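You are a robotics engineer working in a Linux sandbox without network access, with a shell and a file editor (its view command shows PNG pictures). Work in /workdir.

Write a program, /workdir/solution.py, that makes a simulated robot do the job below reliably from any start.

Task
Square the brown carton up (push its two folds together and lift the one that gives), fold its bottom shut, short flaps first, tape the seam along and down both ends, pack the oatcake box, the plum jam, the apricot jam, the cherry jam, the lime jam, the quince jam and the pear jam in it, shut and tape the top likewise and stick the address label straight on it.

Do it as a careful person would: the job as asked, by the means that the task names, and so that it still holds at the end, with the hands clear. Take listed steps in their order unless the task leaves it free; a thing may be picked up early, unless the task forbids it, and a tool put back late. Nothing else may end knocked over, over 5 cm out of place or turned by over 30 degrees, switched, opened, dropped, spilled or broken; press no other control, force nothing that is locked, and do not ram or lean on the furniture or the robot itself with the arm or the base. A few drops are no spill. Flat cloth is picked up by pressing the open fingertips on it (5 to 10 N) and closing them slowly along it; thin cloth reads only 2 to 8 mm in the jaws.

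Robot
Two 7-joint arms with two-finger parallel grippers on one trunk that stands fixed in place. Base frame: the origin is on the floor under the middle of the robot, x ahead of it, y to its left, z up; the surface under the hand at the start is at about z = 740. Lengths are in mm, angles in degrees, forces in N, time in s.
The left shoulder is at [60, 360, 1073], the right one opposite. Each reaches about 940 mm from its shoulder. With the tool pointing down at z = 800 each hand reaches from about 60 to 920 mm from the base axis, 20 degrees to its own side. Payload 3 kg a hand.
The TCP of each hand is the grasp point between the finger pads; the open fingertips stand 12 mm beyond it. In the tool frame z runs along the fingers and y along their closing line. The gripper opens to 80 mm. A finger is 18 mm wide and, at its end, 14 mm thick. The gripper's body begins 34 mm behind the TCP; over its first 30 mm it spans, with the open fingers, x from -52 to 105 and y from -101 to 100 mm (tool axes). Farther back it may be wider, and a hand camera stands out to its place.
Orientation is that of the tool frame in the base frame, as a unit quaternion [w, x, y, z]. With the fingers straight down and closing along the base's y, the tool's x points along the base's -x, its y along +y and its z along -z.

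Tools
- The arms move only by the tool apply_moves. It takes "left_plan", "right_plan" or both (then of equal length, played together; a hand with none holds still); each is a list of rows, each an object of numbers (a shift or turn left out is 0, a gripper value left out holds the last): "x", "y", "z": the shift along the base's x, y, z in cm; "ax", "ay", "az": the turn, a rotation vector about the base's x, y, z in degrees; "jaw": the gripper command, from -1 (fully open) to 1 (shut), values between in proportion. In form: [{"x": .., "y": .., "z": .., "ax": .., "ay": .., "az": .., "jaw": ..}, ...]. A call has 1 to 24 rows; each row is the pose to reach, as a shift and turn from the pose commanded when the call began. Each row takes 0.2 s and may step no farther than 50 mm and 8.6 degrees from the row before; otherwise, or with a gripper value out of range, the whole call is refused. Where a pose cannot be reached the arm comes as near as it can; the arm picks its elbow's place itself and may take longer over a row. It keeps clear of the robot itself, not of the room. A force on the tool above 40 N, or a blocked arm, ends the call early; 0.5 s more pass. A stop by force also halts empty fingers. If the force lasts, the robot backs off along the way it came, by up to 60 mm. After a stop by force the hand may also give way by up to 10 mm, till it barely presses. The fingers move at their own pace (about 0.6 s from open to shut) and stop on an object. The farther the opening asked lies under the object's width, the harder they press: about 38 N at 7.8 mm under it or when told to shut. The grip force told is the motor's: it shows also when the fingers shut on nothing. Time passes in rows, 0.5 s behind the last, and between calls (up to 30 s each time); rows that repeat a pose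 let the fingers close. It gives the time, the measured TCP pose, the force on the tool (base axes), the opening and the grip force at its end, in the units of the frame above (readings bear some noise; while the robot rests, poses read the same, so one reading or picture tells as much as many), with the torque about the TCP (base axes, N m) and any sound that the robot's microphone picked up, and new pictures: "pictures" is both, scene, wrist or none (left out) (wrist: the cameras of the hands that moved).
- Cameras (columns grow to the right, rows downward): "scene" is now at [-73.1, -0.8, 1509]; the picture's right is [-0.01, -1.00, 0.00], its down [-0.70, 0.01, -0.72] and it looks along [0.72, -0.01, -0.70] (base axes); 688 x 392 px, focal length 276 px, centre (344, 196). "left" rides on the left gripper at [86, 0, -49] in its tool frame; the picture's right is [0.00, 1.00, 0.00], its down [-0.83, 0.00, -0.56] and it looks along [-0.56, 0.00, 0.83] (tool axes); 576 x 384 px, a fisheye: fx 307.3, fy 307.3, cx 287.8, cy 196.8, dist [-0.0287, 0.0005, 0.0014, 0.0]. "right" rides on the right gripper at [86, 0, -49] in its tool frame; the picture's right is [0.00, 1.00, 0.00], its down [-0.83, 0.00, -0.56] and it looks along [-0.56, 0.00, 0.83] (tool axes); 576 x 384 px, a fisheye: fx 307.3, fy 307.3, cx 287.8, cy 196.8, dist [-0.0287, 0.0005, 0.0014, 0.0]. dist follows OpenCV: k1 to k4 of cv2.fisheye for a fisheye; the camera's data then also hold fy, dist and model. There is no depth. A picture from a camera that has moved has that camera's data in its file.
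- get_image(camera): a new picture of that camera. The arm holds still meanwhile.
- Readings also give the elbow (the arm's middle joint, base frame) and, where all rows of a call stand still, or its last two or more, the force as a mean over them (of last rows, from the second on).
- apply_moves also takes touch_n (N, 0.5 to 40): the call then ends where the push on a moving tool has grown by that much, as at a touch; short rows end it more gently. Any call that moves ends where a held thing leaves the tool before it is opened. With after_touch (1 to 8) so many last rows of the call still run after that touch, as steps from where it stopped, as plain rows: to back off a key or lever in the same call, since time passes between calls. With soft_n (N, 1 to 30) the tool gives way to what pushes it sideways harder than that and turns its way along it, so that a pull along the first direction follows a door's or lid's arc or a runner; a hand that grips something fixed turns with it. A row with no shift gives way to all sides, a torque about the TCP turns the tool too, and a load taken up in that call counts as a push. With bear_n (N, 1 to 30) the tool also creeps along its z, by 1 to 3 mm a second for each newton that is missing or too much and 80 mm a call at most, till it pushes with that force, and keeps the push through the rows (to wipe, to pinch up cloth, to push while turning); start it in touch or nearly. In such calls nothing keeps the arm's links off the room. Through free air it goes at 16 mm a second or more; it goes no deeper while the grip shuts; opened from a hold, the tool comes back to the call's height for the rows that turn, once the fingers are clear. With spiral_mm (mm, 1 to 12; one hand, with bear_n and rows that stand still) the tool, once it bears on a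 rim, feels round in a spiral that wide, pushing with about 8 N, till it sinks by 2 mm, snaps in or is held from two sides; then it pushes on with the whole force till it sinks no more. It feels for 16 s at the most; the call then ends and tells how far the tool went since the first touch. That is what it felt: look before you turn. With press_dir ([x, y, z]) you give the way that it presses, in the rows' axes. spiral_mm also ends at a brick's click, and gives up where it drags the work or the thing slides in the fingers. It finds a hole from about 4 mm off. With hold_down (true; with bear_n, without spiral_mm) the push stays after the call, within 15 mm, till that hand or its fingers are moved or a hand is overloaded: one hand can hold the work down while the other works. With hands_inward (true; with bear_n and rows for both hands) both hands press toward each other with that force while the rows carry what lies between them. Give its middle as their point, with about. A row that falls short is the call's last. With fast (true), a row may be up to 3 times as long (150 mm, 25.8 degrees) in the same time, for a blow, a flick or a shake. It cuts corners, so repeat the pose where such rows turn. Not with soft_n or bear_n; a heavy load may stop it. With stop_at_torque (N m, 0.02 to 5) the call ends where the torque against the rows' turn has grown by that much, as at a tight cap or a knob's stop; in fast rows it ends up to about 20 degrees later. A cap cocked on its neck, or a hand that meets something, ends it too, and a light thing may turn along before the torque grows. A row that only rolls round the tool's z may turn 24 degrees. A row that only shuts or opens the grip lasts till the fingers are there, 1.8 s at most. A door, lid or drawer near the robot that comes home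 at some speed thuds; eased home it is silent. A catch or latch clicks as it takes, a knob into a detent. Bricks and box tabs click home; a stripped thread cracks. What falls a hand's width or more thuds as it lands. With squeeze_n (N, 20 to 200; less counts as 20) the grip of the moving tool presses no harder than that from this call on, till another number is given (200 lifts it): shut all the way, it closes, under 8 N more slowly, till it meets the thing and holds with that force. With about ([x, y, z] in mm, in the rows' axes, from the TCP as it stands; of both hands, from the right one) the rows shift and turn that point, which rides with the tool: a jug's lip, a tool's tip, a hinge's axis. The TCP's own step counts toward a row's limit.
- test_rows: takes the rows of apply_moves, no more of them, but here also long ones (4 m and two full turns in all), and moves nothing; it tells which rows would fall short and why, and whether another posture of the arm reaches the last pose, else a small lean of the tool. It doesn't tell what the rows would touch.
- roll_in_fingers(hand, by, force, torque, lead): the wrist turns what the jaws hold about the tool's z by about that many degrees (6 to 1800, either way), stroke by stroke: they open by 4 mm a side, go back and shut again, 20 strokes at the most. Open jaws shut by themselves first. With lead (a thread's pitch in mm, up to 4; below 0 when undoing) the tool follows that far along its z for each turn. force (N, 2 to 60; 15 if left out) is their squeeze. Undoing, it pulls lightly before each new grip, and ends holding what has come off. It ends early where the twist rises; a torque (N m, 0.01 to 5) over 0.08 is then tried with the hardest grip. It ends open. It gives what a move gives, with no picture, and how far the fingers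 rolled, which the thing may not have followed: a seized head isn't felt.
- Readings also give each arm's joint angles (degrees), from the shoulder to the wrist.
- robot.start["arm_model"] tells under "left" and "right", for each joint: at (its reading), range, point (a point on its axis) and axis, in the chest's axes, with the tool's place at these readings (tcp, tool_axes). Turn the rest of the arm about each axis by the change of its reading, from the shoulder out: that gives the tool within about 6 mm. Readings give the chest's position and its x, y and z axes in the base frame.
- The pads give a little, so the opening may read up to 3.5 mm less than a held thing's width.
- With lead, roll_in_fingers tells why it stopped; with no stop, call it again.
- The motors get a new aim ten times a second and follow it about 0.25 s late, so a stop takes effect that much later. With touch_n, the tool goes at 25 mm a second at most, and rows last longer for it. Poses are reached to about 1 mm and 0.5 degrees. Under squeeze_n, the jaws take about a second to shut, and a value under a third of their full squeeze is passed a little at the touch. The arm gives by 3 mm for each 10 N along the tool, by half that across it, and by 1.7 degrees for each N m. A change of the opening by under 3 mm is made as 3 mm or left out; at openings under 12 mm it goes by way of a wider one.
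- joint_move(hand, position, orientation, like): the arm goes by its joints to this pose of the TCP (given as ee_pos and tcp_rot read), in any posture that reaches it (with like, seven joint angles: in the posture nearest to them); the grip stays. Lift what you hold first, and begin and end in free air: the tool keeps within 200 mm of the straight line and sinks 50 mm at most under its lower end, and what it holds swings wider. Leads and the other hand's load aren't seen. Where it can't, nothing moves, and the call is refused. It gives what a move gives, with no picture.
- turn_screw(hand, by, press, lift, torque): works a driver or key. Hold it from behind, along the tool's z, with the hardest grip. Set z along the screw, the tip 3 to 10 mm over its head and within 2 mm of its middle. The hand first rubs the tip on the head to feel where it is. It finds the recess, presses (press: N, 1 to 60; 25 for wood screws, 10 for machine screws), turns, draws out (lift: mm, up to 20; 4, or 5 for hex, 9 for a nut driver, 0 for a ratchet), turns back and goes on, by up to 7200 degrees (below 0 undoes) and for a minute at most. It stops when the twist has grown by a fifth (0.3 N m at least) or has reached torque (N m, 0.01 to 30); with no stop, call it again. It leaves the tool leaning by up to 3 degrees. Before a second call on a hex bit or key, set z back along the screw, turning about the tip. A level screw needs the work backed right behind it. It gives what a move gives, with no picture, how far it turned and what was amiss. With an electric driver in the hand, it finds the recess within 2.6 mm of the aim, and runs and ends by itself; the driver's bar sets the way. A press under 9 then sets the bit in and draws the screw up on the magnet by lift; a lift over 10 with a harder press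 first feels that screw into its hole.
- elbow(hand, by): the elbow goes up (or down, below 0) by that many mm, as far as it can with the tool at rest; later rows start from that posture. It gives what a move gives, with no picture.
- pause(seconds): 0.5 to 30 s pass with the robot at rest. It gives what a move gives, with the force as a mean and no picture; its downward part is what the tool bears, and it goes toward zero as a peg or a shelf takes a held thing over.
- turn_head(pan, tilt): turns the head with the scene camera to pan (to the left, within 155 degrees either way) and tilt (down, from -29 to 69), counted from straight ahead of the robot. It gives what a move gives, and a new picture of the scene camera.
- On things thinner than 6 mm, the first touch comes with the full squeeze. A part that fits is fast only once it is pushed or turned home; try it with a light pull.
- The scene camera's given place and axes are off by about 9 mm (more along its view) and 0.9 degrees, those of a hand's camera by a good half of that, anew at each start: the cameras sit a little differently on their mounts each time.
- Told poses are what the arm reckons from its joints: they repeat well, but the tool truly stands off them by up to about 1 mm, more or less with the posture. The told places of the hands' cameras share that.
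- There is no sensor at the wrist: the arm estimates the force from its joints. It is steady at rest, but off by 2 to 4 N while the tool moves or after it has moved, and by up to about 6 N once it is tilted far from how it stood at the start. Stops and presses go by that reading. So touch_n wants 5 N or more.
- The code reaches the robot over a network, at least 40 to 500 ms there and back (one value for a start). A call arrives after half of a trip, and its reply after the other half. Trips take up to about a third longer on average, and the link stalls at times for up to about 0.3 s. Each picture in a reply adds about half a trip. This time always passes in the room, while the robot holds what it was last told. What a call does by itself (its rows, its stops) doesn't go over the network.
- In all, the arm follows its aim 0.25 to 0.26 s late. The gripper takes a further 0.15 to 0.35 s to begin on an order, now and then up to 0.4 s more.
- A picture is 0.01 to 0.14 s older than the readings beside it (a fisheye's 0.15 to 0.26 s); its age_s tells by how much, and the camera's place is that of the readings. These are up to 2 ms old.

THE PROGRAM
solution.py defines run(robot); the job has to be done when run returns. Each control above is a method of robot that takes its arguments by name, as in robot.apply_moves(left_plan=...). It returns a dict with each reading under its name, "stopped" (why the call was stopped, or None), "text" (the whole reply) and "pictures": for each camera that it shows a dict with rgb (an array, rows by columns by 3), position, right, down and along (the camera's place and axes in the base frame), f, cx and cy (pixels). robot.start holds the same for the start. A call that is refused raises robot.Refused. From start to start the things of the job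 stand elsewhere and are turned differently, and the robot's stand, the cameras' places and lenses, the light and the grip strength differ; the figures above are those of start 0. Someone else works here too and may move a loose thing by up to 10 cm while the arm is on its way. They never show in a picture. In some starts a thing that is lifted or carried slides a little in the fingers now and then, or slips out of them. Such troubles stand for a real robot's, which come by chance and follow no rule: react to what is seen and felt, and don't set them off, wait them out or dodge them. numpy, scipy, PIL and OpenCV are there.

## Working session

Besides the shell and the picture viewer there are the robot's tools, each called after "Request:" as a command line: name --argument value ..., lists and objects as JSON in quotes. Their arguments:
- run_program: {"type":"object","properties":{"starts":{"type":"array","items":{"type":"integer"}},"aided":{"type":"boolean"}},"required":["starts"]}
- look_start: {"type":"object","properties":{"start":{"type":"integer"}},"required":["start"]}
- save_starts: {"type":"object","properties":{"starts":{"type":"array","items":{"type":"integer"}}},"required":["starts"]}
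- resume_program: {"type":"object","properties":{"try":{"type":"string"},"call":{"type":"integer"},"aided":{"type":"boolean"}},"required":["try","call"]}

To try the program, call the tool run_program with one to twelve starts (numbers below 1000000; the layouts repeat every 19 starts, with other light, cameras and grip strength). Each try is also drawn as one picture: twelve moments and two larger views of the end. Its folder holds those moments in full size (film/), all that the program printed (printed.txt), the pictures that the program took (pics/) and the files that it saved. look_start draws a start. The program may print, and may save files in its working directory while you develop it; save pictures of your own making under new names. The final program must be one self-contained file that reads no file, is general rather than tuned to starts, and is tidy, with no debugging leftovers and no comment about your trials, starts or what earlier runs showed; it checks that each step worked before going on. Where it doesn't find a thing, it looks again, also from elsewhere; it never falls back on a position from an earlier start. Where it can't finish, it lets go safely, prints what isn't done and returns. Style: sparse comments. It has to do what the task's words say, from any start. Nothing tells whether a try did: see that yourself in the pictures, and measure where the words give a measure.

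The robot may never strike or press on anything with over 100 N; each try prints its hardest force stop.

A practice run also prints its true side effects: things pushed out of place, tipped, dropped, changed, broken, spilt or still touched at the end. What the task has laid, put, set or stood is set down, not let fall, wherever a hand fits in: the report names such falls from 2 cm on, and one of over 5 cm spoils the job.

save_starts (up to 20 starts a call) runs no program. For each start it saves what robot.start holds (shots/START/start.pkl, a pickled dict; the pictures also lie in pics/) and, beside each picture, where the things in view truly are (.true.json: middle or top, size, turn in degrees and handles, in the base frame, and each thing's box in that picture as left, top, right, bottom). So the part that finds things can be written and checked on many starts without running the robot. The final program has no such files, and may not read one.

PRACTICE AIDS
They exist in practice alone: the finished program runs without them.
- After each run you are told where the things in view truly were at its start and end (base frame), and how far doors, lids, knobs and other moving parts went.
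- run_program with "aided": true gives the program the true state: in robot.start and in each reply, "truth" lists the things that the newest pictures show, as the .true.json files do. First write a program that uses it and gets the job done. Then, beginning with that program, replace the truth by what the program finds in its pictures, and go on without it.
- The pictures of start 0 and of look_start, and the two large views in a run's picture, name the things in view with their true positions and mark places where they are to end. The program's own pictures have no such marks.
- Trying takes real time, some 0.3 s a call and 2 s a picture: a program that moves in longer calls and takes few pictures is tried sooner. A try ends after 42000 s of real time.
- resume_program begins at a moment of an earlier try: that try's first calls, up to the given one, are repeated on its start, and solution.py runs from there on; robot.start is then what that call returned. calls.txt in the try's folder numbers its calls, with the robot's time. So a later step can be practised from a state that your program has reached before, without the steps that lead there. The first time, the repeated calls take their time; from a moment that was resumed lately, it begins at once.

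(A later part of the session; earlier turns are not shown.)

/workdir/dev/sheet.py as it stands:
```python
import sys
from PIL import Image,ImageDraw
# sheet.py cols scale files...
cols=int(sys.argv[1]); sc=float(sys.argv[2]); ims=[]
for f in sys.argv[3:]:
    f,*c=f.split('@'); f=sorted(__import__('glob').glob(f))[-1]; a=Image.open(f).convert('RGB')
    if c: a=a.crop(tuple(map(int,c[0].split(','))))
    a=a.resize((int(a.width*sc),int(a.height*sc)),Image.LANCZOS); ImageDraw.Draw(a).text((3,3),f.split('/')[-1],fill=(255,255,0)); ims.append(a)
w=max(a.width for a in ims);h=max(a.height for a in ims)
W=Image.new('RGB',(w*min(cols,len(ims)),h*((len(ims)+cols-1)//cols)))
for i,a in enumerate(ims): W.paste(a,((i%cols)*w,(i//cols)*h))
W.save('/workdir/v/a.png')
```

Request:
run_program --starts '[58,59,60,63,64,66,48,50]' --aided true

```text
start 58: the program ran to its end; ended at 1169 s after 497 calls; force stops 0; side effects: none; picture: runs/090_start58/film.png
truly, at the start (base frame, mm): brown carton middle [706.0, 50.0, 742.0], turned -90.0 degrees; oatcake box middle [757.0, 382.0, 770.0], turned -108.0 degrees; brown carton inside top [661.0, 50.0, 828.0], turned -90.0 degrees; plum jam middle [760.0, 281.0, 772.0], turned -65.0 degrees; apricot jam middle [591.0, 350.0, 772.0], turned -82.0 degrees; cherry jam middle [689.0, 275.0, 772.0], turned 2.0 degrees; lime jam middle [620.0, -370.0, 772.0], turned -77.0 degrees; quince jam middle [569.0, -447.0, 772.0], turned 28.0 degrees; pear jam middle [690.0, -287.0, 772.0], turned -75.0 degrees; address label middle [845.0, 295.0, 815.0], turned -90.0 degrees; brown carton back bottom flap middle [611.0, -119.0, 752.0], turned to 0.0 degrees (shut 90.0, open 0.0); brown carton right bottom flap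 middle [615.0, -155.0, 745.0], turned to -0.0 degrees (shut 90.0, open 0.0); brown carton back wall middle [705.0, -120.0, 752.0], turned to 178.0 degrees (shut 90.0, open 0.0); brown carton front bottom flap middle [612.0, 50.0, 742.0], turned to 0.0 degrees (shut 90.0, open 0.0); brown carton left bottom flap middle [616.0, 86.0, 749.0], turned to 0.0 degrees (shut 90.0, open 0.0); label feeder middle [871.0, 295.0, 777.0], turned -90.0 degrees
truly, at the end (base frame, mm): brown carton middle [704.0, -41.0, 792.0], turned -100.0 degrees; address label middle [664.0, -35.0, 845.0], turned 171.0 degrees; brown carton right top flap middle [604.0, -103.0, 839.0], turned to 89.8 degrees (shut 90.0, open 0.0); brown carton right wall middle [597.0, -146.0, 792.0], turned to 89.9 degrees (shut 90.0, open 0.0); brown carton left top flap middle [632.0, 52.0, 839.0], turned to 89.8 degrees (shut 90.0, open 0.0); brown carton left wall middle [640.0, 94.0, 792.0], turned to 89.9 degrees (shut 90.0, open 0.0); brown carton front top flap middle [661.0, -34.0, 843.0], turned to 90.1 degrees (shut 90.0, open 0.0); brown carton back top flap middle [575.0, -18.0, 843.0], turned to 90.1 degrees (shut 90.0, open 0.0); brown carton back wall middle [533.0, -11.0, 792.0], turned to 90.1 degrees (shut 90.0, open 0.0); blue tape gun middle [836.0, -371.0, 769.0], turned 10.0 degrees; label feeder middle [871.0, 295.0, 777.0], turned -90.0 degrees
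truly, parts that move: brown carton back bottom flap turns from 90 (shut) to 0 (open) degrees: 0 at the start, 0 to 90.1 on the way, 90 at the end; brown carton right bottom flap turns from 90 (shut) to 0 (open) degrees: -0 at the start, -0 to 101.1 on the way, 89.7 at the end; brown carton back wall turns from 90 (shut) to 0 (open) degrees: 178 at the start, 45 to 178 on the way, 90.1 at the end; brown carton front bottom flap turns from 90 (shut) to 0 (open) degrees: 0 at the start, 0 to 90.1 on the way, 90 at the end; brown carton left bottom flap turns from 90 (shut) to 0 (open) degrees: 0 at the start, 0 to 101.9 on the way, 89.7 at the end; brown carton left wall turns from 90 (shut) to 0 (open) degrees: 2 at the start, 2 to 135 on the way, 89.9 at the end; brown carton left top flap turns from 90 (shut) to 0 (open) degrees: 0 at the start, -110.8 to 101.5 on the way, 89.8 at the end; brown carton back top flap turns from 90 (shut) to 0 (open) degrees: 0 at the start, -39.6 to 90.2 on the way, 90.1 at the end
done 497 1196

start 59: the program ran to its end; ended at 1245 s after 507 calls; force stops 0; side effects: none; picture: runs/090_start59/film.png
truly, at the start (base frame, mm): brown carton middle [720.0, 70.0, 742.0], turned -90.0 degrees; oatcake box middle [702.0, 441.0, 770.0], turned 43.0 degrees; brown carton inside top [675.0, 70.0, 828.0], turned -90.0 degrees; plum jam middle [598.0, 283.0, 772.0], turned 46.0 degrees; apricot jam middle [742.0, 327.0, 772.0], turned -59.0 degrees; cherry jam middle [753.0, 247.0, 772.0], turned 27.0 degrees; lime jam middle [595.0, -256.0, 772.0], turned 14.0 degrees; quince jam middle [587.0, -429.0, 772.0], turned 86.0 degrees; pear jam middle [690.0, -287.0, 772.0], turned -75.0 degrees; address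 label middle [845.0, 295.0, 815.0], turned -90.0 degrees; brown carton back bottom flap middle [626.0, -100.0, 752.0], turned to 0.0 degrees (shut 90.0, open 0.0); brown carton right bottom flap middle [630.0, -135.0, 745.0], turned to -0.0 degrees (shut 90.0, open 0.0); brown carton left bottom flap middle [630.0, 105.0, 749.0], turned to 0.0 degrees (shut 90.0, open 0.0); brown carton back wall middle [720.0, -100.0, 752.0], turned to 178.0 degrees (shut 90.0, open 0.0); brown carton front bottom flap middle [626.0, 70.0, 742.0], turned to 0.0 degrees (shut 90.0, open 0.0); brown carton left wall middle [720.0, 105.0, 749.0], turned to 2.0 degrees (shut 90.0, open 0.0)
truly, at the end (base frame, mm): brown carton middle [703.0, -40.0, 792.0], turned -100.0 degrees; address label middle [666.0, -25.0, 845.0], turned 169.0 degrees; brown carton right top flap middle [604.0, -103.0, 839.0], turned to 89.9 degrees (shut 90.0, open 0.0); brown carton right wall middle [596.0, -145.0, 792.0], turned to 89.8 degrees (shut 90.0, open 0.0); brown carton left top flap middle [631.0, 52.0, 839.0], turned to 89.9 degrees (shut 90.0, open 0.0); brown carton left wall middle [639.0, 95.0, 792.0], turned to 89.8 degrees (shut 90.0, open 0.0); brown carton back top flap middle [574.0, -18.0, 843.0], turned to 90.1 degrees (shut 90.0, open 0.0); brown carton front top flap middle [661.0, -33.0, 843.0], turned to 90.1 degrees (shut 90.0, open 0.0); brown carton back wall middle [532.0, -10.0, 792.0], turned to 90.2 degrees (shut 90.0, open 0.0); blue tape gun middle [832.0, -371.0, 769.0], turned 10.0 degrees; label feeder middle [871.0, 295.0, 777.0], turned -90.0 degrees
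truly, parts that move: brown carton back bottom flap turns from 90 (shut) to 0 (open) degrees: 0 at the start, 0 to 90.1 on the way, 90 at the end; brown carton right bottom flap turns from 90 (shut) to 0 (open) degrees: -0 at the start, -0 to 100.8 on the way, 89.7 at the end; brown carton left bottom flap turns from 90 (shut) to 0 (open) degrees: 0 at the start, 0 to 101.7 on the way, 89.7 at the end; brown carton back wall turns from 90 (shut) to 0 (open) degrees: 178 at the start, 45 to 178 on the way, 90.2 at the end; brown carton front bottom flap turns from 90 (shut) to 0 (open) degrees: 0 at the start, 0 to 90.3 on the way, 90 at the end; brown carton left wall turns from 90 (shut) to 0 (open) degrees: 2 at the start, 2 to 135 on the way, 89.8 at the end; brown carton left top flap turns from 90 (shut) to 0 (open) degrees: 0 at the start, -111.2 to 102 on the way, 89.9 at the end; brown carton right wall turns from 90 (shut) to 0 (open) degrees: 2 at the start, 2 to 135 on the way, 89.8 at the end
done 506 1264

start 60: the program ran to its end; ended at 1153 s after 501 calls; force stops 0; side effects: none; picture: runs/090_start60/film.png
truly, at the start (base frame, mm): brown carton middle [689.0, 77.0, 742.0], turned -90.0 degrees; oatcake box middle [792.0, 326.0, 770.0], turned 31.0 degrees; brown carton inside top [644.0, 77.0, 828.0], turned -90.0 degrees; plum jam middle [791.0, 431.0, 772.0], turned -152.0 degrees; apricot jam middle [599.0, 344.0, 772.0], turned -104.0 degrees; cherry jam middle [680.0, 261.0, 772.0], turned 135.0 degrees; lime jam middle [598.0, -289.0, 772.0], turned -91.0 degrees; quince jam middle [630.0, -396.0, 772.0], turned -7.0 degrees; pear jam middle [684.0, -254.0, 772.0], turned -79.0 degrees; address label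 middle [940.0, 268.0, 815.0], turned -81.0 degrees; brown carton back bottom flap middle [595.0, -93.0, 752.0], turned to 0.0 degrees (shut 90.0, open 0.0); brown carton back wall middle [689.0, -93.0, 752.0], turned to 178.0 degrees (shut 90.0, open 0.0); brown carton left bottom flap middle [598.0, 112.0, 749.0], turned to 0.0 degrees (shut 90.0, open 0.0); brown carton left wall middle [688.0, 112.0, 749.0], turned to 2.0 degrees (shut 90.0, open 0.0); brown carton back top flap middle [783.0, -92.0, 752.0], turned to 0.0 degrees (shut 90.0, open 0.0); brown carton front bottom flap middle [595.0, 77.0, 742.0], turned to 0.0 degrees (shut 90.0, open 0.0)
truly, at the end (base frame, mm): brown carton middle [709.0, -45.0, 792.0], turned -100.0 degrees; address label middle [667.0, -37.0, 845.0], turned 170.0 degrees; brown carton right top flap middle [610.0, -108.0, 839.0], turned to 89.8 degrees (shut 90.0, open 0.0); brown carton right wall middle [602.0, -150.0, 792.0], turned to 89.9 degrees (shut 90.0, open 0.0); brown carton left top flap middle [638.0, 47.0, 839.0], turned to 89.8 degrees (shut 90.0, open 0.0); brown carton left wall middle [645.0, 90.0, 792.0], turned to 89.9 degrees (shut 90.0, open 0.0); brown carton back top flap middle [581.0, -22.0, 843.0], turned to 90.0 degrees (shut 90.0, open 0.0); brown carton front top flap middle [667.0, -38.0, 843.0], turned to 90.0 degrees (shut 90.0, open 0.0); brown carton back wall middle [538.0, -15.0, 792.0], turned to 90.1 degrees (shut 90.0, open 0.0); blue tape gun middle [861.0, -356.0, 769.0], turned 0.0 degrees
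truly, parts that move: brown carton back bottom flap turns from 90 (shut) to 0 (open) degrees: 0 at the start, 0 to 90 on the way, 90 at the end; brown carton back wall turns from 90 (shut) to 0 (open) degrees: 178 at the start, 45 to 178 on the way, 90.1 at the end; brown carton left bottom flap turns from 90 (shut) to 0 (open) degrees: 0 at the start, 0 to 101.3 on the way, 89.7 at the end; brown carton left wall turns from 90 (shut) to 0 (open) degrees: 2 at the start, 2 to 135 on the way, 89.9 at the end; brown carton back top flap turns from 90 (shut) to 0 (open) degrees: 0 at the start, -39.8 to 90.2 on the way, 90 at the end; brown carton front bottom flap turns from 90 (shut) to 0 (open) degrees: 0 at the start, 0 to 90.1 on the way, 90 at the end; brown carton left top flap turns from 90 (shut) to 0 (open) degrees: 0 at the start, -111.2 to 101.6 on the way, 89.8 at the end; brown carton right bottom flap turns from 90 (shut) to 0 (open) degrees: -0 at the start, -0 to 100.8 on the way, 89.7 at the end
done 501 1184

start 63: the program ran to its end; ended at 1161 s after 518 calls; force stops 1, the hardest at 54 N; side effects: parcel label is still touched; picture: runs/090_start63/film.png
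truly, at the start (base frame, mm): brown carton middle [720.0, 70.0, 742.0], turned -90.0 degrees; oatcake box middle [779.0, 420.0, 770.0], turned -142.0 degrees; brown carton inside top [675.0, 70.0, 828.0], turned -90.0 degrees; plum jam middle [603.0, 416.0, 772.0], turned 20.0 degrees; apricot jam middle [761.0, 245.0, 772.0], turned -80.0 degrees; cherry jam middle [673.0, 249.0, 772.0], turned -170.0 degrees; lime jam middle [611.0, -329.0, 772.0], turned 79.0 degrees; quince jam middle [556.0, -448.0, 772.0], turned 168.0 degrees; pear jam middle [690.0, -287.0, 772.0], turned -75.0 degrees; address label middle [845.0, 295.0, 815.0], turned -90.0 degrees; brown carton back bottom flap middle [626.0, -100.0, 752.0], turned to 0.0 degrees (shut 90.0, open 0.0); brown carton back wall middle [720.0, -100.0, 752.0], turned to 178.0 degrees (shut 90.0, open 0.0); brown carton left bottom flap middle [630.0, 105.0, 749.0], turned to 0.0 degrees (shut 90.0, open 0.0); label feeder middle [871.0, 295.0, 777.0], turned -90.0 degrees; brown carton left wall middle [720.0, 105.0, 749.0], turned to 2.0 degrees (shut 90.0, open 0.0)
truly, at the end (base frame, mm): brown carton middle [708.0, -22.0, 792.0], turned -98.0 degrees; address label middle [629.0, 230.0, 1068.0], turned -22.0 degrees; brown carton left top flap middle [634.0, 68.0, 839.0], turned to 89.9 degrees (shut 90.0, open 0.0); brown carton right top flap middle [611.0, -88.0, 839.0], turned to 89.9 degrees (shut 90.0, open 0.0); brown carton left wall middle [640.0, 111.0, 792.0], turned to 89.9 degrees (shut 90.0, open 0.0); brown carton right wall middle [604.0, -130.0, 792.0], turned to 89.9 degrees (shut 90.0, open 0.0); brown carton front top flap middle [665.0, -16.0, 843.0], turned to 90.2 degrees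 (shut 90.0, open 0.0); brown carton back top flap middle [579.0, -3.0, 843.0], turned to 90.2 degrees (shut 90.0, open 0.0); brown carton back wall middle [536.0, 3.0, 792.0], turned to 90.1 degrees (shut 90.0, open 0.0); label feeder middle [871.0, 295.0, 777.0], turned -90.0 degrees
truly, parts that move: brown carton back bottom flap turns from 90 (shut) to 0 (open) degrees: 0 at the start, 0 to 90.3 on the way, 90 at the end; brown carton back wall turns from 90 (shut) to 0 (open) degrees: 178 at the start, 45 to 178 on the way, 90.1 at the end; brown carton left bottom flap turns from 90 (shut) to 0 (open) degrees: 0 at the start, 0 to 102 on the way, 89.7 at the end; brown carton left wall turns from 90 (shut) to 0 (open) degrees: 2 at the start, 2 to 135 on the way, 89.9 at the end; brown carton front bottom flap turns from 90 (shut) to 0 (open) degrees: 0 at the start, 0 to 90.3 on the way, 90 at the end; brown carton left top flap turns from 90 (shut) to 0 (open) degrees: 0 at the start, -113.3 to 102.4 on the way, 89.9 at the end; brown carton right bottom flap turns from 90 (shut) to 0 (open) degrees: -0 at the start, -0 to 101 on the way, 89.8 at the end; brown carton right wall turns from 90 (shut) to 0 (open) degrees: 2 at the start, 2 to 135 on the way, 89.9 at the end
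FAIL 11 sticking the label on 516 stick_label:1806>find_stuck_label:1818>require:30 Trouble('the label is not on the carton')

start 64: the program ran to its end; ended at 1038 s after 480 calls; force stops 0; side effects: none; picture: runs/090_start64/film.png
truly, at the start (base frame, mm): brown carton middle [706.0, 61.0, 742.0], turned -92.0 degrees; oatcake box middle [751.0, 294.0, 770.0], turned 87.0 degrees; brown carton inside top [661.0, 62.0, 828.0], turned -92.0 degrees; plum jam middle [617.0, 341.0, 772.0], turned 11.0 degrees; apricot jam middle [612.0, 468.0, 772.0], turned 172.0 degrees; cherry jam middle [640.0, 241.0, 772.0], turned 33.0 degrees; lime jam middle [604.0, -287.0, 772.0], turned -53.0 degrees; quince jam middle [634.0, -403.0, 772.0], turned 3.0 degrees; pear jam middle [792.0, -257.0, 772.0], turned -75.0 degrees; address label middle [892.0, 294.0, 815.0], turned -61.0 degrees; brown carton back bottom flap middle [607.0, -106.0, 752.0], turned to 0.0 degrees (shut 90.0, open 0.0); brown carton back wall middle [701.0, -109.0, 752.0], turned to 178.0 degrees (shut 90.0, open 0.0); brown carton back top flap middle [794.0, -112.0, 752.0], turned to 0.0 degrees (shut 90.0, open 0.0); brown carton left bottom flap middle [617.0, 99.0, 749.0], turned to 0.0 degrees (shut 90.0, open 0.0); brown carton left wall middle [707.0, 96.0, 749.0], turned to 2.0 degrees (shut 90.0, open 0.0); brown carton front bottom flap middle [612.0, 64.0, 742.0], turned to 0.0 degrees (shut 90.0, open 0.0)
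truly, at the end (base frame, mm): brown carton middle [704.0, -42.0, 792.0], turned -100.0 degrees; address label middle [892.0, 294.0, 815.0], turned -61.0 degrees; label feeder middle [914.0, 307.0, 777.0], turned -61.0 degrees; brown carton right top flap middle [604.0, -104.0, 839.0], turned to 89.8 degrees (shut 90.0, open 0.0); brown carton right wall middle [596.0, -146.0, 792.0], turned to 89.9 degrees (shut 90.0, open 0.0); brown carton back top flap middle [575.0, -19.0, 843.0], turned to 90.0 degrees (shut 90.0, open 0.0); brown carton front top flap middle [661.0, -34.0, 843.0], turned to 90.0 degrees (shut 90.0, open 0.0); gherkin jar middle [1180.0, 345.0, 805.0], turned -85.0 degrees; brown carton back wall middle [533.0, -11.0, 792.0], turned to 90.1 degrees (shut 90.0, open 0.0); beetroot jar middle [1180.0, 465.0, 805.0], turned -85.0 degrees; carton leaflet middle [1120.0, -41.0, 873.0], turned -91.0 degrees; blue tape gun middle [883.0, -379.0, 769.0], turned -7.0 degrees
truly, parts that move: brown carton back bottom flap turns from 90 (shut) to 0 (open) degrees: 0 at the start, 0 to 90.2 on the way, 90 at the end; brown carton back wall turns from 90 (shut) to 0 (open) degrees: 178 at the start, 45 to 178 on the way, 90.1 at the end; brown carton back top flap turns from 90 (shut) to 0 (open) degrees: 0 at the start, -39.9 to 90.1 on the way, 90 at the end; brown carton left bottom flap turns from 90 (shut) to 0 (open) degrees: 0 at the start, 0 to 101.6 on the way, 89.7 at the end; brown carton left wall turns from 90 (shut) to 0 (open) degrees: 2 at the start, 2 to 135 on the way, 89.9 at the end; brown carton front bottom flap turns from 90 (shut) to 0 (open) degrees: 0 at the start, 0 to 90.2 on the way, 90 at the end; brown carton left top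 flap turns from 90 (shut) to 0 (open) degrees: 0 at the start, -111 to 101.6 on the way, 89.8 at the end; brown carton right bottom flap turns from 90 (shut) to 0 (open) degrees: -0 at the start, -0 to 101.2 on the way, 89.7 at the end
FAIL 11 sticking the label on 478 stick_label:1796>peel_label:1792 Trouble('the label does not come off its stand')

start 66: the program ran to its end; ended at 1260 s after 499 calls; force stops 0; side effects: none; picture: runs/090_start66/film.png
truly, at the start (base frame, mm): brown carton middle [720.0, 70.0, 742.0], turned -90.0 degrees; oatcake box middle [659.0, 442.0, 770.0], turned 43.0 degrees; brown carton inside top [675.0, 70.0, 828.0], turned -90.0 degrees; plum jam middle [613.0, 284.0, 772.0], turned -103.0 degrees; apricot jam middle [559.0, 390.0, 772.0], turned -67.0 degrees; cherry jam middle [690.0, 257.0, 772.0], turned -75.0 degrees; lime jam middle [605.0, -287.0, 772.0], turned -82.0 degrees; quince jam middle [577.0, -427.0, 772.0], turned -133.0 degrees; pear jam middle [690.0, -287.0, 772.0], turned -75.0 degrees; address label middle [845.0, 295.0, 815.0], turned -90.0 degrees; brown carton back bottom flap middle [626.0, -100.0, 752.0], turned to 0.0 degrees (shut 90.0, open 0.0); brown carton right bottom flap middle [630.0, -135.0, 745.0], turned to -0.0 degrees (shut 90.0, open 0.0); brown carton back wall middle [720.0, -100.0, 752.0], turned to 178.0 degrees (shut 90.0, open 0.0); brown carton back top flap middle [814.0, -100.0, 752.0], turned to 0.0 degrees (shut 90.0, open 0.0); brown carton front bottom flap middle [626.0, 70.0, 742.0], turned to 0.0 degrees (shut 90.0, open 0.0); brown carton left bottom flap middle [630.0, 105.0, 749.0], turned to 0.0 degrees (shut 90.0, open 0.0)
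truly, at the end (base frame, mm): brown carton middle [709.0, -43.0, 792.0], turned -100.0 degrees; address label middle [668.0, -30.0, 845.0], turned 171.0 degrees; brown carton right top flap middle [610.0, -106.0, 839.0], turned to 89.9 degrees (shut 90.0, open 0.0); brown carton right wall middle [603.0, -149.0, 792.0], turned to 89.9 degrees (shut 90.0, open 0.0); brown carton left top flap middle [637.0, 49.0, 839.0], turned to 89.9 degrees (shut 90.0, open 0.0); brown carton left wall middle [644.0, 91.0, 792.0], turned to 89.9 degrees (shut 90.0, open 0.0); brown carton back top flap middle [581.0, -22.0, 843.0], turned to 90.2 degrees (shut 90.0, open 0.0); brown carton front top flap middle [667.0, -36.0, 843.0], turned to 90.2 degrees (shut 90.0, open 0.0); brown carton back wall middle [538.0, -14.0, 792.0], turned to 90.1 degrees (shut 90.0, open 0.0); blue tape gun middle [832.0, -368.0, 769.0], turned 11.0 degrees; label feeder middle [871.0, 295.0, 777.0], turned -90.0 degrees
truly, parts that move: brown carton back bottom flap turns from 90 (shut) to 0 (open) degrees: 0 at the start, 0 to 90.2 on the way, 90 at the end; brown carton right bottom flap turns from 90 (shut) to 0 (open) degrees: -0 at the start, -0 to 100.8 on the way, 89.7 at the end; brown carton back wall turns from 90 (shut) to 0 (open) degrees: 178 at the start, 45.1 to 178 on the way, 90.1 at the end; brown carton back top flap turns from 90 (shut) to 0 (open) degrees: 0 at the start, -40.3 to 90.3 on the way, 90.2 at the end; brown carton front bottom flap turns from 90 (shut) to 0 (open) degrees: 0 at the start, 0 to 90.3 on the way, 90 at the end; brown carton left bottom flap turns from 90 (shut) to 0 (open) degrees: 0 at the start, 0 to 101.8 on the way, 89.7 at the end; brown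 carton left wall turns from 90 (shut) to 0 (open) degrees: 2 at the start, 2 to 134.9 on the way, 89.9 at the end; brown carton left top flap turns from 90 (shut) to 0 (open) degrees: 0 at the start, -110.9 to 102.2 on the way, 89.9 at the end
done 499 1254

start 48: the program ran to its end; ended at 1150 s after 491 calls; force stops 0; side effects: none; picture: runs/090_start48/film.png
truly, at the start (base frame, mm): oatcake box middle [591.0, 286.0, 770.0], turned -71.0 degrees; brown carton inside top [675.0, 70.0, 828.0], turned -90.0 degrees; plum jam middle [817.0, 415.0, 772.0], turned -59.0 degrees; apricot jam middle [722.0, 248.0, 772.0], turned -165.0 degrees; cherry jam middle [639.0, 424.0, 772.0], turned -73.0 degrees; lime jam middle [567.0, -307.0, 772.0], turned -147.0 degrees; quince jam middle [597.0, -423.0, 772.0], turned -159.0 degrees; pear jam middle [690.0, -287.0, 772.0], turned -75.0 degrees; address label middle [845.0, 295.0, 815.0], turned -90.0 degrees; brown carton back bottom flap middle [626.0, -100.0, 752.0], turned to 0.0 degrees (shut 90.0, open 0.0); brown carton back wall middle [720.0, -100.0, 752.0], turned to 178.0 degrees (shut 90.0, open 0.0); brown carton back top flap middle [814.0, -100.0, 752.0], turned to 0.0 degrees (shut 90.0, open 0.0); brown carton front bottom flap middle [626.0, 70.0, 742.0], turned to 0.0 degrees (shut 90.0, open 0.0); blue tape gun middle [834.0, -371.0, 769.0], turned 10.0 degrees; brown carton left bottom flap middle [630.0, 105.0, 749.0], turned to 0.0 degrees (shut 90.0, open 0.0); brown carton left wall middle [720.0, 105.0, 749.0], turned to 2.0 degrees (shut 90.0, open 0.0)
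truly, at the end (base frame, mm): brown carton middle [711.0, -37.0, 792.0], turned -99.0 degrees; address label middle [667.0, -39.0, 845.0], turned 171.0 degrees; brown carton right top flap middle [613.0, -101.0, 839.0], turned to 89.9 degrees (shut 90.0, open 0.0); brown carton right wall middle [606.0, -144.0, 792.0], turned to 89.9 degrees (shut 90.0, open 0.0); brown carton left top flap middle [638.0, 54.0, 839.0], turned to 89.9 degrees (shut 90.0, open 0.0); brown carton left wall middle [645.0, 97.0, 792.0], turned to 89.9 degrees (shut 90.0, open 0.0); brown carton back top flap middle [582.0, -16.0, 843.0], turned to 90.2 degrees (shut 90.0, open 0.0); brown carton front top flap middle [669.0, -30.0, 843.0], turned to 90.2 degrees (shut 90.0, open 0.0); brown carton back wall middle [540.0, -10.0, 792.0], turned to 90.1 degrees (shut 90.0, open 0.0); blue tape gun middle [832.0, -372.0, 769.0], turned 10.0 degrees; label feeder middle [871.0, 295.0, 777.0], turned -90.0 degrees
truly, parts that move: brown carton back bottom flap turns from 90 (shut) to 0 (open) degrees: 0 at the start, 0 to 90.2 on the way, 90 at the end; brown carton back wall turns from 90 (shut) to 0 (open) degrees: 178 at the start, 45 to 178 on the way, 90.1 at the end; brown carton back top flap turns from 90 (shut) to 0 (open) degrees: 0 at the start, -39.3 to 90.3 on the way, 90.2 at the end; brown carton front bottom flap turns from 90 (shut) to 0 (open) degrees: 0 at the start, 0 to 90.3 on the way, 90 at the end; brown carton left bottom flap turns from 90 (shut) to 0 (open) degrees: 0 at the start, 0 to 102 on the way, 89.7 at the end; brown carton left wall turns from 90 (shut) to 0 (open) degrees: 2 at the start, 2 to 135 on the way, 89.9 at the end; brown carton left top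 flap turns from 90 (shut) to 0 (open) degrees: 0 at the start, -111.8 to 101.8 on the way, 89.9 at the end; brown carton right bottom flap turns from 90 (shut) to 0 (open) degrees: -0 at the start, -0 to 101.1 on the way, 89.7 at the end
done 491 1156

start 50: the program ran to its end; ended at 636 s after 273 calls; force stops 0; side effects: none; picture: runs/090_start50/film.png
truly, at the start (base frame, mm): oatcake box middle [806.0, 414.0, 770.0], turned 142.0 degrees; brown carton inside top [675.0, 70.0, 828.0], turned -90.0 degrees; plum jam middle [901.0, 144.0, 772.0], turned -10.0 degrees; apricot jam middle [560.0, 375.0, 772.0], turned -144.0 degrees; cherry jam middle [750.0, 246.0, 772.0], turned -175.0 degrees; lime jam middle [560.0, -296.0, 772.0], turned 59.0 degrees; quince jam middle [558.0, -387.0, 772.0], turned 37.0 degrees; pear jam middle [690.0, -287.0, 772.0], turned -75.0 degrees; address label middle [845.0, 295.0, 815.0], turned -90.0 degrees; brown carton back bottom flap middle [626.0, -100.0, 752.0], turned to 0.0 degrees (shut 90.0, open 0.0); brown carton back wall middle [720.0, -100.0, 752.0], turned to 178.0 degrees (shut 90.0, open 0.0); brown carton front bottom flap middle [626.0, 70.0, 742.0], turned to 0.0 degrees (shut 90.0, open 0.0); brown carton left bottom flap middle [630.0, 105.0, 749.0], turned to 0.0 degrees (shut 90.0, open 0.0); brown carton back top flap middle [814.0, -100.0, 752.0], turned to 0.0 degrees (shut 90.0, open 0.0); brown carton left wall middle [720.0, 105.0, 749.0], turned to 2.0 degrees (shut 90.0, open 0.0); brown carton front top flap middle [814.0, 70.0, 742.0], turned to 0.0 degrees (shut 90.0, open 0.0)
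truly, at the end (base frame, mm): brown carton middle [532.0, -9.0, 876.0], turned -101.0 degrees; oatcake box middle [806.0, 414.0, 770.0], turned 142.0 degrees; brown carton inside top [617.0, -26.0, 921.0], turned -101.0 degrees; plum jam middle [584.0, 287.0, 772.0], turned 15.0 degrees; apricot jam middle [560.0, 375.0, 772.0], turned -144.0 degrees; cherry jam middle [668.0, 477.0, 772.0], turned -175.0 degrees; lime jam middle [718.0, -503.0, 772.0], turned 64.0 degrees; quince jam middle [558.0, -387.0, 772.0], turned 37.0 degrees; pear jam middle [622.0, -503.0, 772.0], turned -75.0 degrees; address label middle [845.0, 295.0, 815.0], turned -90.0 degrees; brown carton left wall middle [641.0, 93.0, 876.0], turned to 89.9 degrees (shut 90.0, open 0.0); brown carton left bottom flap middle [633.0, 51.0, 923.0], turned to 90.0 degrees (shut 90.0, open 0.0); brown carton right wall middle [593.0, -146.0, 876.0], turned to 89.9 degrees (shut 90.0, open 0.0); brown carton right bottom flap middle [602.0, -103.0, 923.0], turned to 90.0 degrees (shut 90.0, open 0.0); brown carton back bottom flap middle [660.0, -35.0, 927.0], turned to 90.2 degrees (shut 90.0, open 0.0); brown carton front bottom flap middle [574.0, -17.0, 927.0], turned to 90.2 degrees (shut 90.0, open 0.0)
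truly, parts that move: brown carton back bottom flap turns from 90 (shut) to 0 (open) degrees: 0 at the start, 0 to 90.3 on the way, 90.2 at the end; brown carton back wall turns from 90 (shut) to 0 (open) degrees: 178 at the start, 45 to 178 on the way, 90.1 at the end; brown carton front bottom flap turns from 90 (shut) to 0 (open) degrees: 0 at the start, 0 to 90.3 on the way, 90.2 at the end; brown carton left bottom flap turns from 90 (shut) to 0 (open) degrees: 0 at the start, 0 to 101.5 on the way, 90 at the end; brown carton back top flap turns from 90 (shut) to 0 (open) degrees: 0 at the start, 0 to 0.5 on the way, 0.4 at the end; brown carton left wall turns from 90 (shut) to 0 (open) degrees: 2 at the start, 2 to 135 on the way, 89.9 at the end; brown carton front top flap turns from 90 (shut) to 0 (open) degrees: 0 at the start, 0 to 0 on the way, 0 at the end; brown carton right bottom flap turns from 90 (shut) to 0 (open) degrees: -0 at the start, -0 to 100.8 on the way, 90 at the end
FAIL 5 taping the bottom 271 <lambda>:1827>tape:1681 Trouble('the tape does not hold the seam')
```

```bash
cd /workdir/dev; echo 63; python3 lg.py 090_start63 'passed its limit' | cut -c1-220;  python3 lg.py 090_start63 490 516 | grep -v "pause" | cut -c1-200; echo 64; python3 lg.py 090_start64 438 478 | grep -v pause | cut -c1-170
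```

```text
63
392 shut:1664>perform:1581>play:236 row 7 (left hand): passed its limit at 54 N 
490 get_i tape:1678>inspect:1276>look:1184  
490 CARTON top 2 guess (617.0, -28.2, -10.6) [90, 90, 90, 90] got (617.0, -28.6, -10.0) [104, 106, 86, 86] 0.85 true (618.0, -27.0, -9.9) [90, 90, 90, 90] [89.9]
490 STEP 11 sticking the label on wall 1148
491 apply travel:755>change_posture:779>play:236 l[663 218 1030]F[2 0 -1]w80 r[571 -274 1030]F[0 -2 0]w80 
492 joint travel:755>change_posture:782>reposture:294 l[750 295 905]F[0 1 -1]w80 r[571 -274 1030]F[0 -1 -1]w80 
493 apply peel_label:1779>travel:764>play:236 l[750 294 905]F[0 2 0]w62 r[571 -274 1030]F[0 -1 -1]w80 
494 apply stick_label:1796>peel_label:1780>play:236 l[760 295 846]F[1 1 0]w26 r[571 -273 1030]F[-1 -2 1]w80 
496 get_i stick_label:1796>peel_label:1781>look:1184  
496 refind label True moved 2.3 err [ 2.  -1.7 -0.2]
497 apply stick_label:1796>peel_label:1785>play:236 l[808 293 835]F[0 1 0]w26 r[571 -274 1030]F[-1 -2 0]w80 
498 apply peel_label:1786>grip:270>play:236 l[808 294 837]F[3 2 1]w0 r[571 -274 1030]F[-1 -2 0]w80 
499 apply stick_label:1796>peel_label:1788>play:236 l[798 293 845]F[1 1 -1]w0 r[571 -274 1030]F[-2 -2 1]w80 
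500 apply stick_label:1796>peel_label:1789>play:236 l[767 294 965]F[2 2 0]w0 r[571 -274 1030]F[1 -2 1]w80 
502 get_i stick_label:1796>peel_label:1790>look:1184  
503 apply begin:1568>travel:764>play:236 l[660 -34 995]F[1 -2 0]w0 r[571 -274 1030]F[-2 -1 3]w80 
504 apply stick_label:1799>play:236 l[661 -33 955]F[1 -1 0]w0 r[571 -274 1030]F[-2 0 2]w80 
505 apply stick_label:1801>play:236 l[666 -1 877]F[-4 -11 23]w0 r[571 -274 1030]F[-1 0 2]w80 
506 apply stick_label:1803>grip:270>play:236 l[670 9 870]F[4 5 10]w12 r[571 -274 1030]F[-1 0 2]w80 
507 apply stick_label:1804>play:236 l[672 32 868]F[0 -7 6]w11 r[571 -274 1030]F[-1 0 2]w80 
508 apply stick_label:1805>play:236 l[678 64 934]F[2 -2 0]w12 r[571 -274 1030]F[-1 0 2]w80 
509 apply inspect:1275>travel:764>play:236 l[661 217 1030]F[2 -1 0]w80 r[574 -275 1030]F[-2 -2 0]w80 
511 get_i find_stuck_label:1816>inspect:1276>look:1184  
512 get_i find_stuck_label:1816>inspect:1276>look:1184  
512 CARTON top 2 guess (617.0, -28.6, -10.0) [90, 90, 90, 90] got (624.2, -12.4, -9.8) [72, 90, 90, 90] 0.44 true (622.0, -9.5, -8.5) [90, 90, 90, 90] [89.9]
513 apply inspect:1275>travel:764>play:236 l[660 219 1120]F[2 0 0]w80 r[573 -275 1120]F[0 -1 1]w80 
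515 get_i find_stuck_label:1816>inspect:1276>look:1184  
516 get_i find_stuck_label:1816>inspect:1276>look:1184  
516 CARTON top 2 guess (617.0, -28.6, -10.0) [90, 90, 90, 90] got (623.6, -9.8, -9.4) [94, 97, 92, 90] 0.48 true (622.0, -9.5, -8.5) [90, 90, 90, 90] [89.9]
516 FAIL stick_label:1806>find_stuck_label:1818>require:30 Trouble('the label is not on the carton')
64
438 apply tape:1677>run_tape:1716>play:236 l[648 384 1145]F[-1 -1 1]w80 r[668 242 960]F[-1 1 -1]w22 
439 apply tape:1677>run_tape:1717>play:236 l[608 -81 1057]F[0 -1 1]w80 r[668 242 960]F[-1 -1 0]w22 
440 apply tape:1677>run_tape:1718>play:236 l[608 -80 877]F[1 -2 -1]w80 r[668 241 960]F[0 0 0]w22 
441 apply tape:1677>run_tape:1719>play:236 l[609 -80 857]F[0 1 9]w80 r[668 241 960]F[0 0 0]w22 
442 apply tape:1677>run_tape:1720>play:236 l[609 -80 857]F[1 0 8]w80 r[669 256 932]F[-1 5 -4]w22 heard: rip
443 apply tape:1677>run_tape:1721>play:236 l[609 -80 857]F[1 0 8]w80 r[669 254 892]F[-1 4 -4]w23 heard: rip, snap, rip
444 apply tape:1677>run_tape:1722>play:236 l[609 -80 857]F[1 0 8]w80 r[668 246 940]F[0 0 -3]w23 
445 apply tape:1677>run_tape:1723>play:236 l[592 23 1135]F[0 -1 0]w80 r[668 245 940]F[-1 -1 -4]w23 
446 elbow tape:1677>run_tape:1724>mind_elbow:789 l[592 23 1135]F[0 -2 0]w80 r[668 246 940]F[0 -1 -3]w23 left hand out of reach, approached as far as the arm can: row 1
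447 apply tape:1677>run_tape:1725>play:236 l[654 413 1165]F[0 -3 0]w80 r[668 246 940]F[-2 -1 -4]w23 
448 apply run_tape:1726>handle:1406>play:236 l[654 413 1165]F[0 0 0]w80 r[597 -145 1151]F[-1 0 -4]w22 heard: snap
449 apply put:1350>travel:764>play:236 l[654 413 1165]F[0 -2 2]w80 r[724 -275 1016]F[-1 0 -2]w22 
450 apply put:1350>travel:764>play:236 l[654 413 1165]F[0 0 0]w80 r[835 -390 857]F[1 0 -4]w22 
451 apply put:1353>feel:276>play:236 l[654 413 1165]F[1 -1 1]w80 r[836 -390 771]F[0 -1 -2]w22 row 19 (right hand): changed by as much as was asked
452 apply let_go:1362>grip:270>play:236 l[654 413 1165]F[0 0 0]w80 r[835 -390 771]F[0 1 -2]w36 
453 apply let_go:1365>shift:266>play:236 l[654 413 1165]F[-1 -1 0]w80 r[835 -391 801]F[1 -2 0]w36 
454 apply let_go:1366>shift:266>play:236 l[654 413 1165]F[0 -1 -2]w80 r[836 -391 864]F[1 -2 -2]w36 
455 apply travel:755>change_posture:779>play:236 l[654 414 1165]F[0 -1 0]w80 r[572 -273 1030]F[1 -2 -1]w36 
456 apply inspect:1275>travel:764>play:236 l[664 218 1030]F[0 0 0]w80 r[572 -273 1030]F[0 0 0]w80 
458 get_i tape:1678>inspect:1276>look:1184  
459 get_i tape:1678>inspect:1276>look:1184  
459 CARTON top 2 guess (617.9, -27.2, -10.5) [90, 90, 90, 90] got (617.8, -25.9, -10.3) [96, 90, 86, 86] 0.85 true (618.0, -26.5, -10.4) [90, 90, 90, 90] [89.9]
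459 STEP 11 sticking the label on wall 1058
460 apply peel_label:1779>travel:764>play:236 l[809 246 905]F[-4 0 0]w26 r[572 -273 1030]F[0 -1 -3]w80 
461 apply stick_label:1796>peel_label:1780>play:236 l[818 251 844]F[-1 -3 -1]w26 r[572 -273 1030]F[0 0 -2]w80 
463 get_i stick_label:1796>peel_label:1781>look:1184  
463 REFIND label True moved 38.0 err [37.7 -1.3 -0.1]
464 apply travel:762>glide:775>play:236 l[818 252 885]F[-1 0 0]w26 r[572 -273 1030]F[0 -1 -2]w80 
465 apply peel_label:1779>travel:764>play:236 l[842 267 906]F[-2 0 0]w26 r[572 -273 1030]F[0 0 -3]w80 
466 apply stick_label:1796>peel_label:1780>play:236 l[851 270 845]F[0 -1 -1]w26 r[572 -273 1030]F[0 0 -1]w80 
468 get_i stick_label:1796>peel_label:1781>look:1184  
468 REFIND label True moved 32.0 err [ 5.7 -1.3 -0.1]
469 apply travel:762>glide:775>play:236 l[851 270 885]F[-2 -1 0]w26 r[572 -273 1030]F[0 0 -1]w80 
470 apply peel_label:1779>travel:764>play:236 l[814 249 905]F[0 -2 0]w26 r[572 -273 1030]F[0 0 -1]w80 
471 apply stick_label:1796>peel_label:1780>play:236 l[824 254 845]F[-1 -2 0]w26 r[572 -273 1030]F[0 -2 -1]w80 
473 get_i stick_label:1796>peel_label:1781>look:1184  
473 REFIND label True moved 31.8 err [37.5 -1.4 -0.1]
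474 apply travel:762>glide:775>play:236 l[823 254 885]F[-2 0 0]w26 r[572 -273 1030]F[1 -1 -2]w80 
475 apply peel_label:1779>travel:764>play:236 l[842 265 905]F[-2 -1 1]w26 r[572 -273 1030]F[1 -1 -2]w80 
476 apply stick_label:1796>peel_label:1780>play:236 l[851 269 845]F[-2 -2 0]w26 r[572 -273 1030]F[1 0 -1]w80 
478 get_i stick_label:1796>peel_label:1781>look:1184  
478 REFIND label True moved 31.4 err [ 6.1 -1.3 -0.2]
478 FAIL stick_label:1796>peel_label:1792 Trouble('the label does not come off its stand')
```

```bash
cd /workdir/dev; python3 sheet.py 3 1 '../runs/090_start64/p463*.png' '../runs/090_start64/p468*.png' '../runs/090_start63/p496*.png' '../runs/090_start63/p502*.png' '../runs/090_start63/p511*.png' '../runs/090_start63/p512*.png';  python3 lg.py 090_start63 380 405 | grep -v "pause\|get_i" | cut -c1-200; for s in 58 59 60 66 48; do python3 lg.py 090_start$s 'stick_label:1801|label (True|False)' | cut -c1-150; done
```

```text
380 apply shut:1667>perform:1581>play:236 l[667 124 892]F[0 0 1]w80 r[585 -184 892]F[-1 -3 0]w80 
381 apply shut:1667>perform:1581>play:236 l[660 94 838]F[1 -2 5]w80 r[594 -154 838]F[-1 1 7]w80 
382 apply shut:1667>perform:1581>play:236 l[672 142 978]F[1 0 0]w80 r[580 -203 978]F[0 0 0]w80 
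383 apply inspect:1275>travel:764>play:236 l[681 214 1033]F[1 1 -1]w80 r[552 -269 1034]F[-1 0 2]w80 
386 CARTON top 2 guess (616.8, -27.4, -15.0) [50, 50, -18, -18] got (616.4, -27.3, -15.4) [44, 44, -18, -18] 0.68 true (617.0, -26.0, -14.7) [46, 46, -19, -17] [89.9]
387 apply begin:1568>travel:764>play:236 l[633 186 1035]F[1 -2 0]w80 r[606 -238 1034]F[-1 -1 2]w80 
388 apply begin:1568>travel:764>play:236 l[588 160 1036]F[2 -3 1]w80 r[646 -215 1035]F[0 0 2]w80 
389 apply shut:1664>perform:1581>play:236 l[586 156 898]F[1 -3 1]w80 r[646 -211 897]F[-1 -1 2]w80 
390 apply shut:1664>perform:1581>play:236 l[568 91 859]F[-2 -4 12]w79 r[665 -146 860]F[2 0 16]w79 
391 apply shut:1664>perform:1581>play:236 l[596 84 876]F[-14 2 30]w48 r[638 -139 876]F[8 -1 26]w50 
392 apply shut:1664>perform:1581>play:236 l[601 83 873]F[-3 0 5]w30 r[635 -139 872]F[3 0 7]w30 row 7 (left hand): passed its limit at 54 N 
393 apply back_out:1574>shift:266>play:236 l[605 92 897]F[0 -2 1]w18 r[631 -148 894]F[0 1 2]w19 
394 apply back_out:1574>shift:266>play:236 l[611 112 912]F[2 -3 1]w18 r[626 -167 909]F[0 0 1]w19 
395 apply back_out:1574>shift:266>play:236 l[610 112 1011]F[1 -4 1]w18 r[625 -167 1010]F[0 0 1]w19 
396 apply inspect:1275>travel:764>play:236 l[650 166 1021]F[1 -2 -1]w80 r[569 -241 1022]F[0 -1 0]w80 
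397 apply inspect:1275>travel:764>play:236 l[684 214 1029]F[1 1 -1]w80 r[549 -268 1027]F[1 -3 -1]w80 
400 CARTON top 2 guess (616.4, -27.3, -15.4) [85, 85, 33, 33] got (616.8, -25.8, -24.0) [80, 80, 16, 16] 0.74 true (617.0, -25.5, -23.7) [81, 81, 16, 15] [89.9]
401 apply begin:1568>travel:764>play:236 l[648 187 1032]F[0 -3 0]w80 r[587 -238 1031]F[0 -2 1]w80 
402 apply begin:1568>travel:764>play:236 l[616 164 1035]F[1 -2 0]w80 r[618 -216 1035]F[0 0 2]w80 
403 apply shut:1664>perform:1581>play:236 l[614 159 897]F[1 -2 0]w80 r[619 -211 897]F[-1 -1 1]w80 
404 apply shut:1664>perform:1581>play:236 l[588 101 859]F[-2 1 15]w78 r[646 -153 860]F[-2 -4 16]w80 
405 apply shut:1664>perform:1581>play:236 l[615 89 876]F[-8 5 27]w48 r[621 -141 876]F[4 -8 23]w49 
459 refind label True moved 0.8 err [-0.7 -2.3 -0.2]
497 REFIND label False moved 0.0 err [-351.9  126.8  -81.2]
466 REFIND label True moved 3.1 err [ 3.2 -2.6 -0.1]
506 REFIND label False moved 0.0 err [-346.3  118.3  -79.1]
464 refind label True moved 0.9 err [-0.1 -0.1  0.3]
501 REFIND label False moved 0.0 err [-347.6  215.9  -70.7]
461 refind label True moved 1.2 err [ 1.7 -0.1  0.1]
499 REFIND label False moved 0.0 err [-348.9  125.6  -80.9]
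455 refind label True moved 0.7 err [-0.2 -0.5  0. ]
491 REFIND label False moved 0.0 err [-357.2  123.4  -81. ]
```

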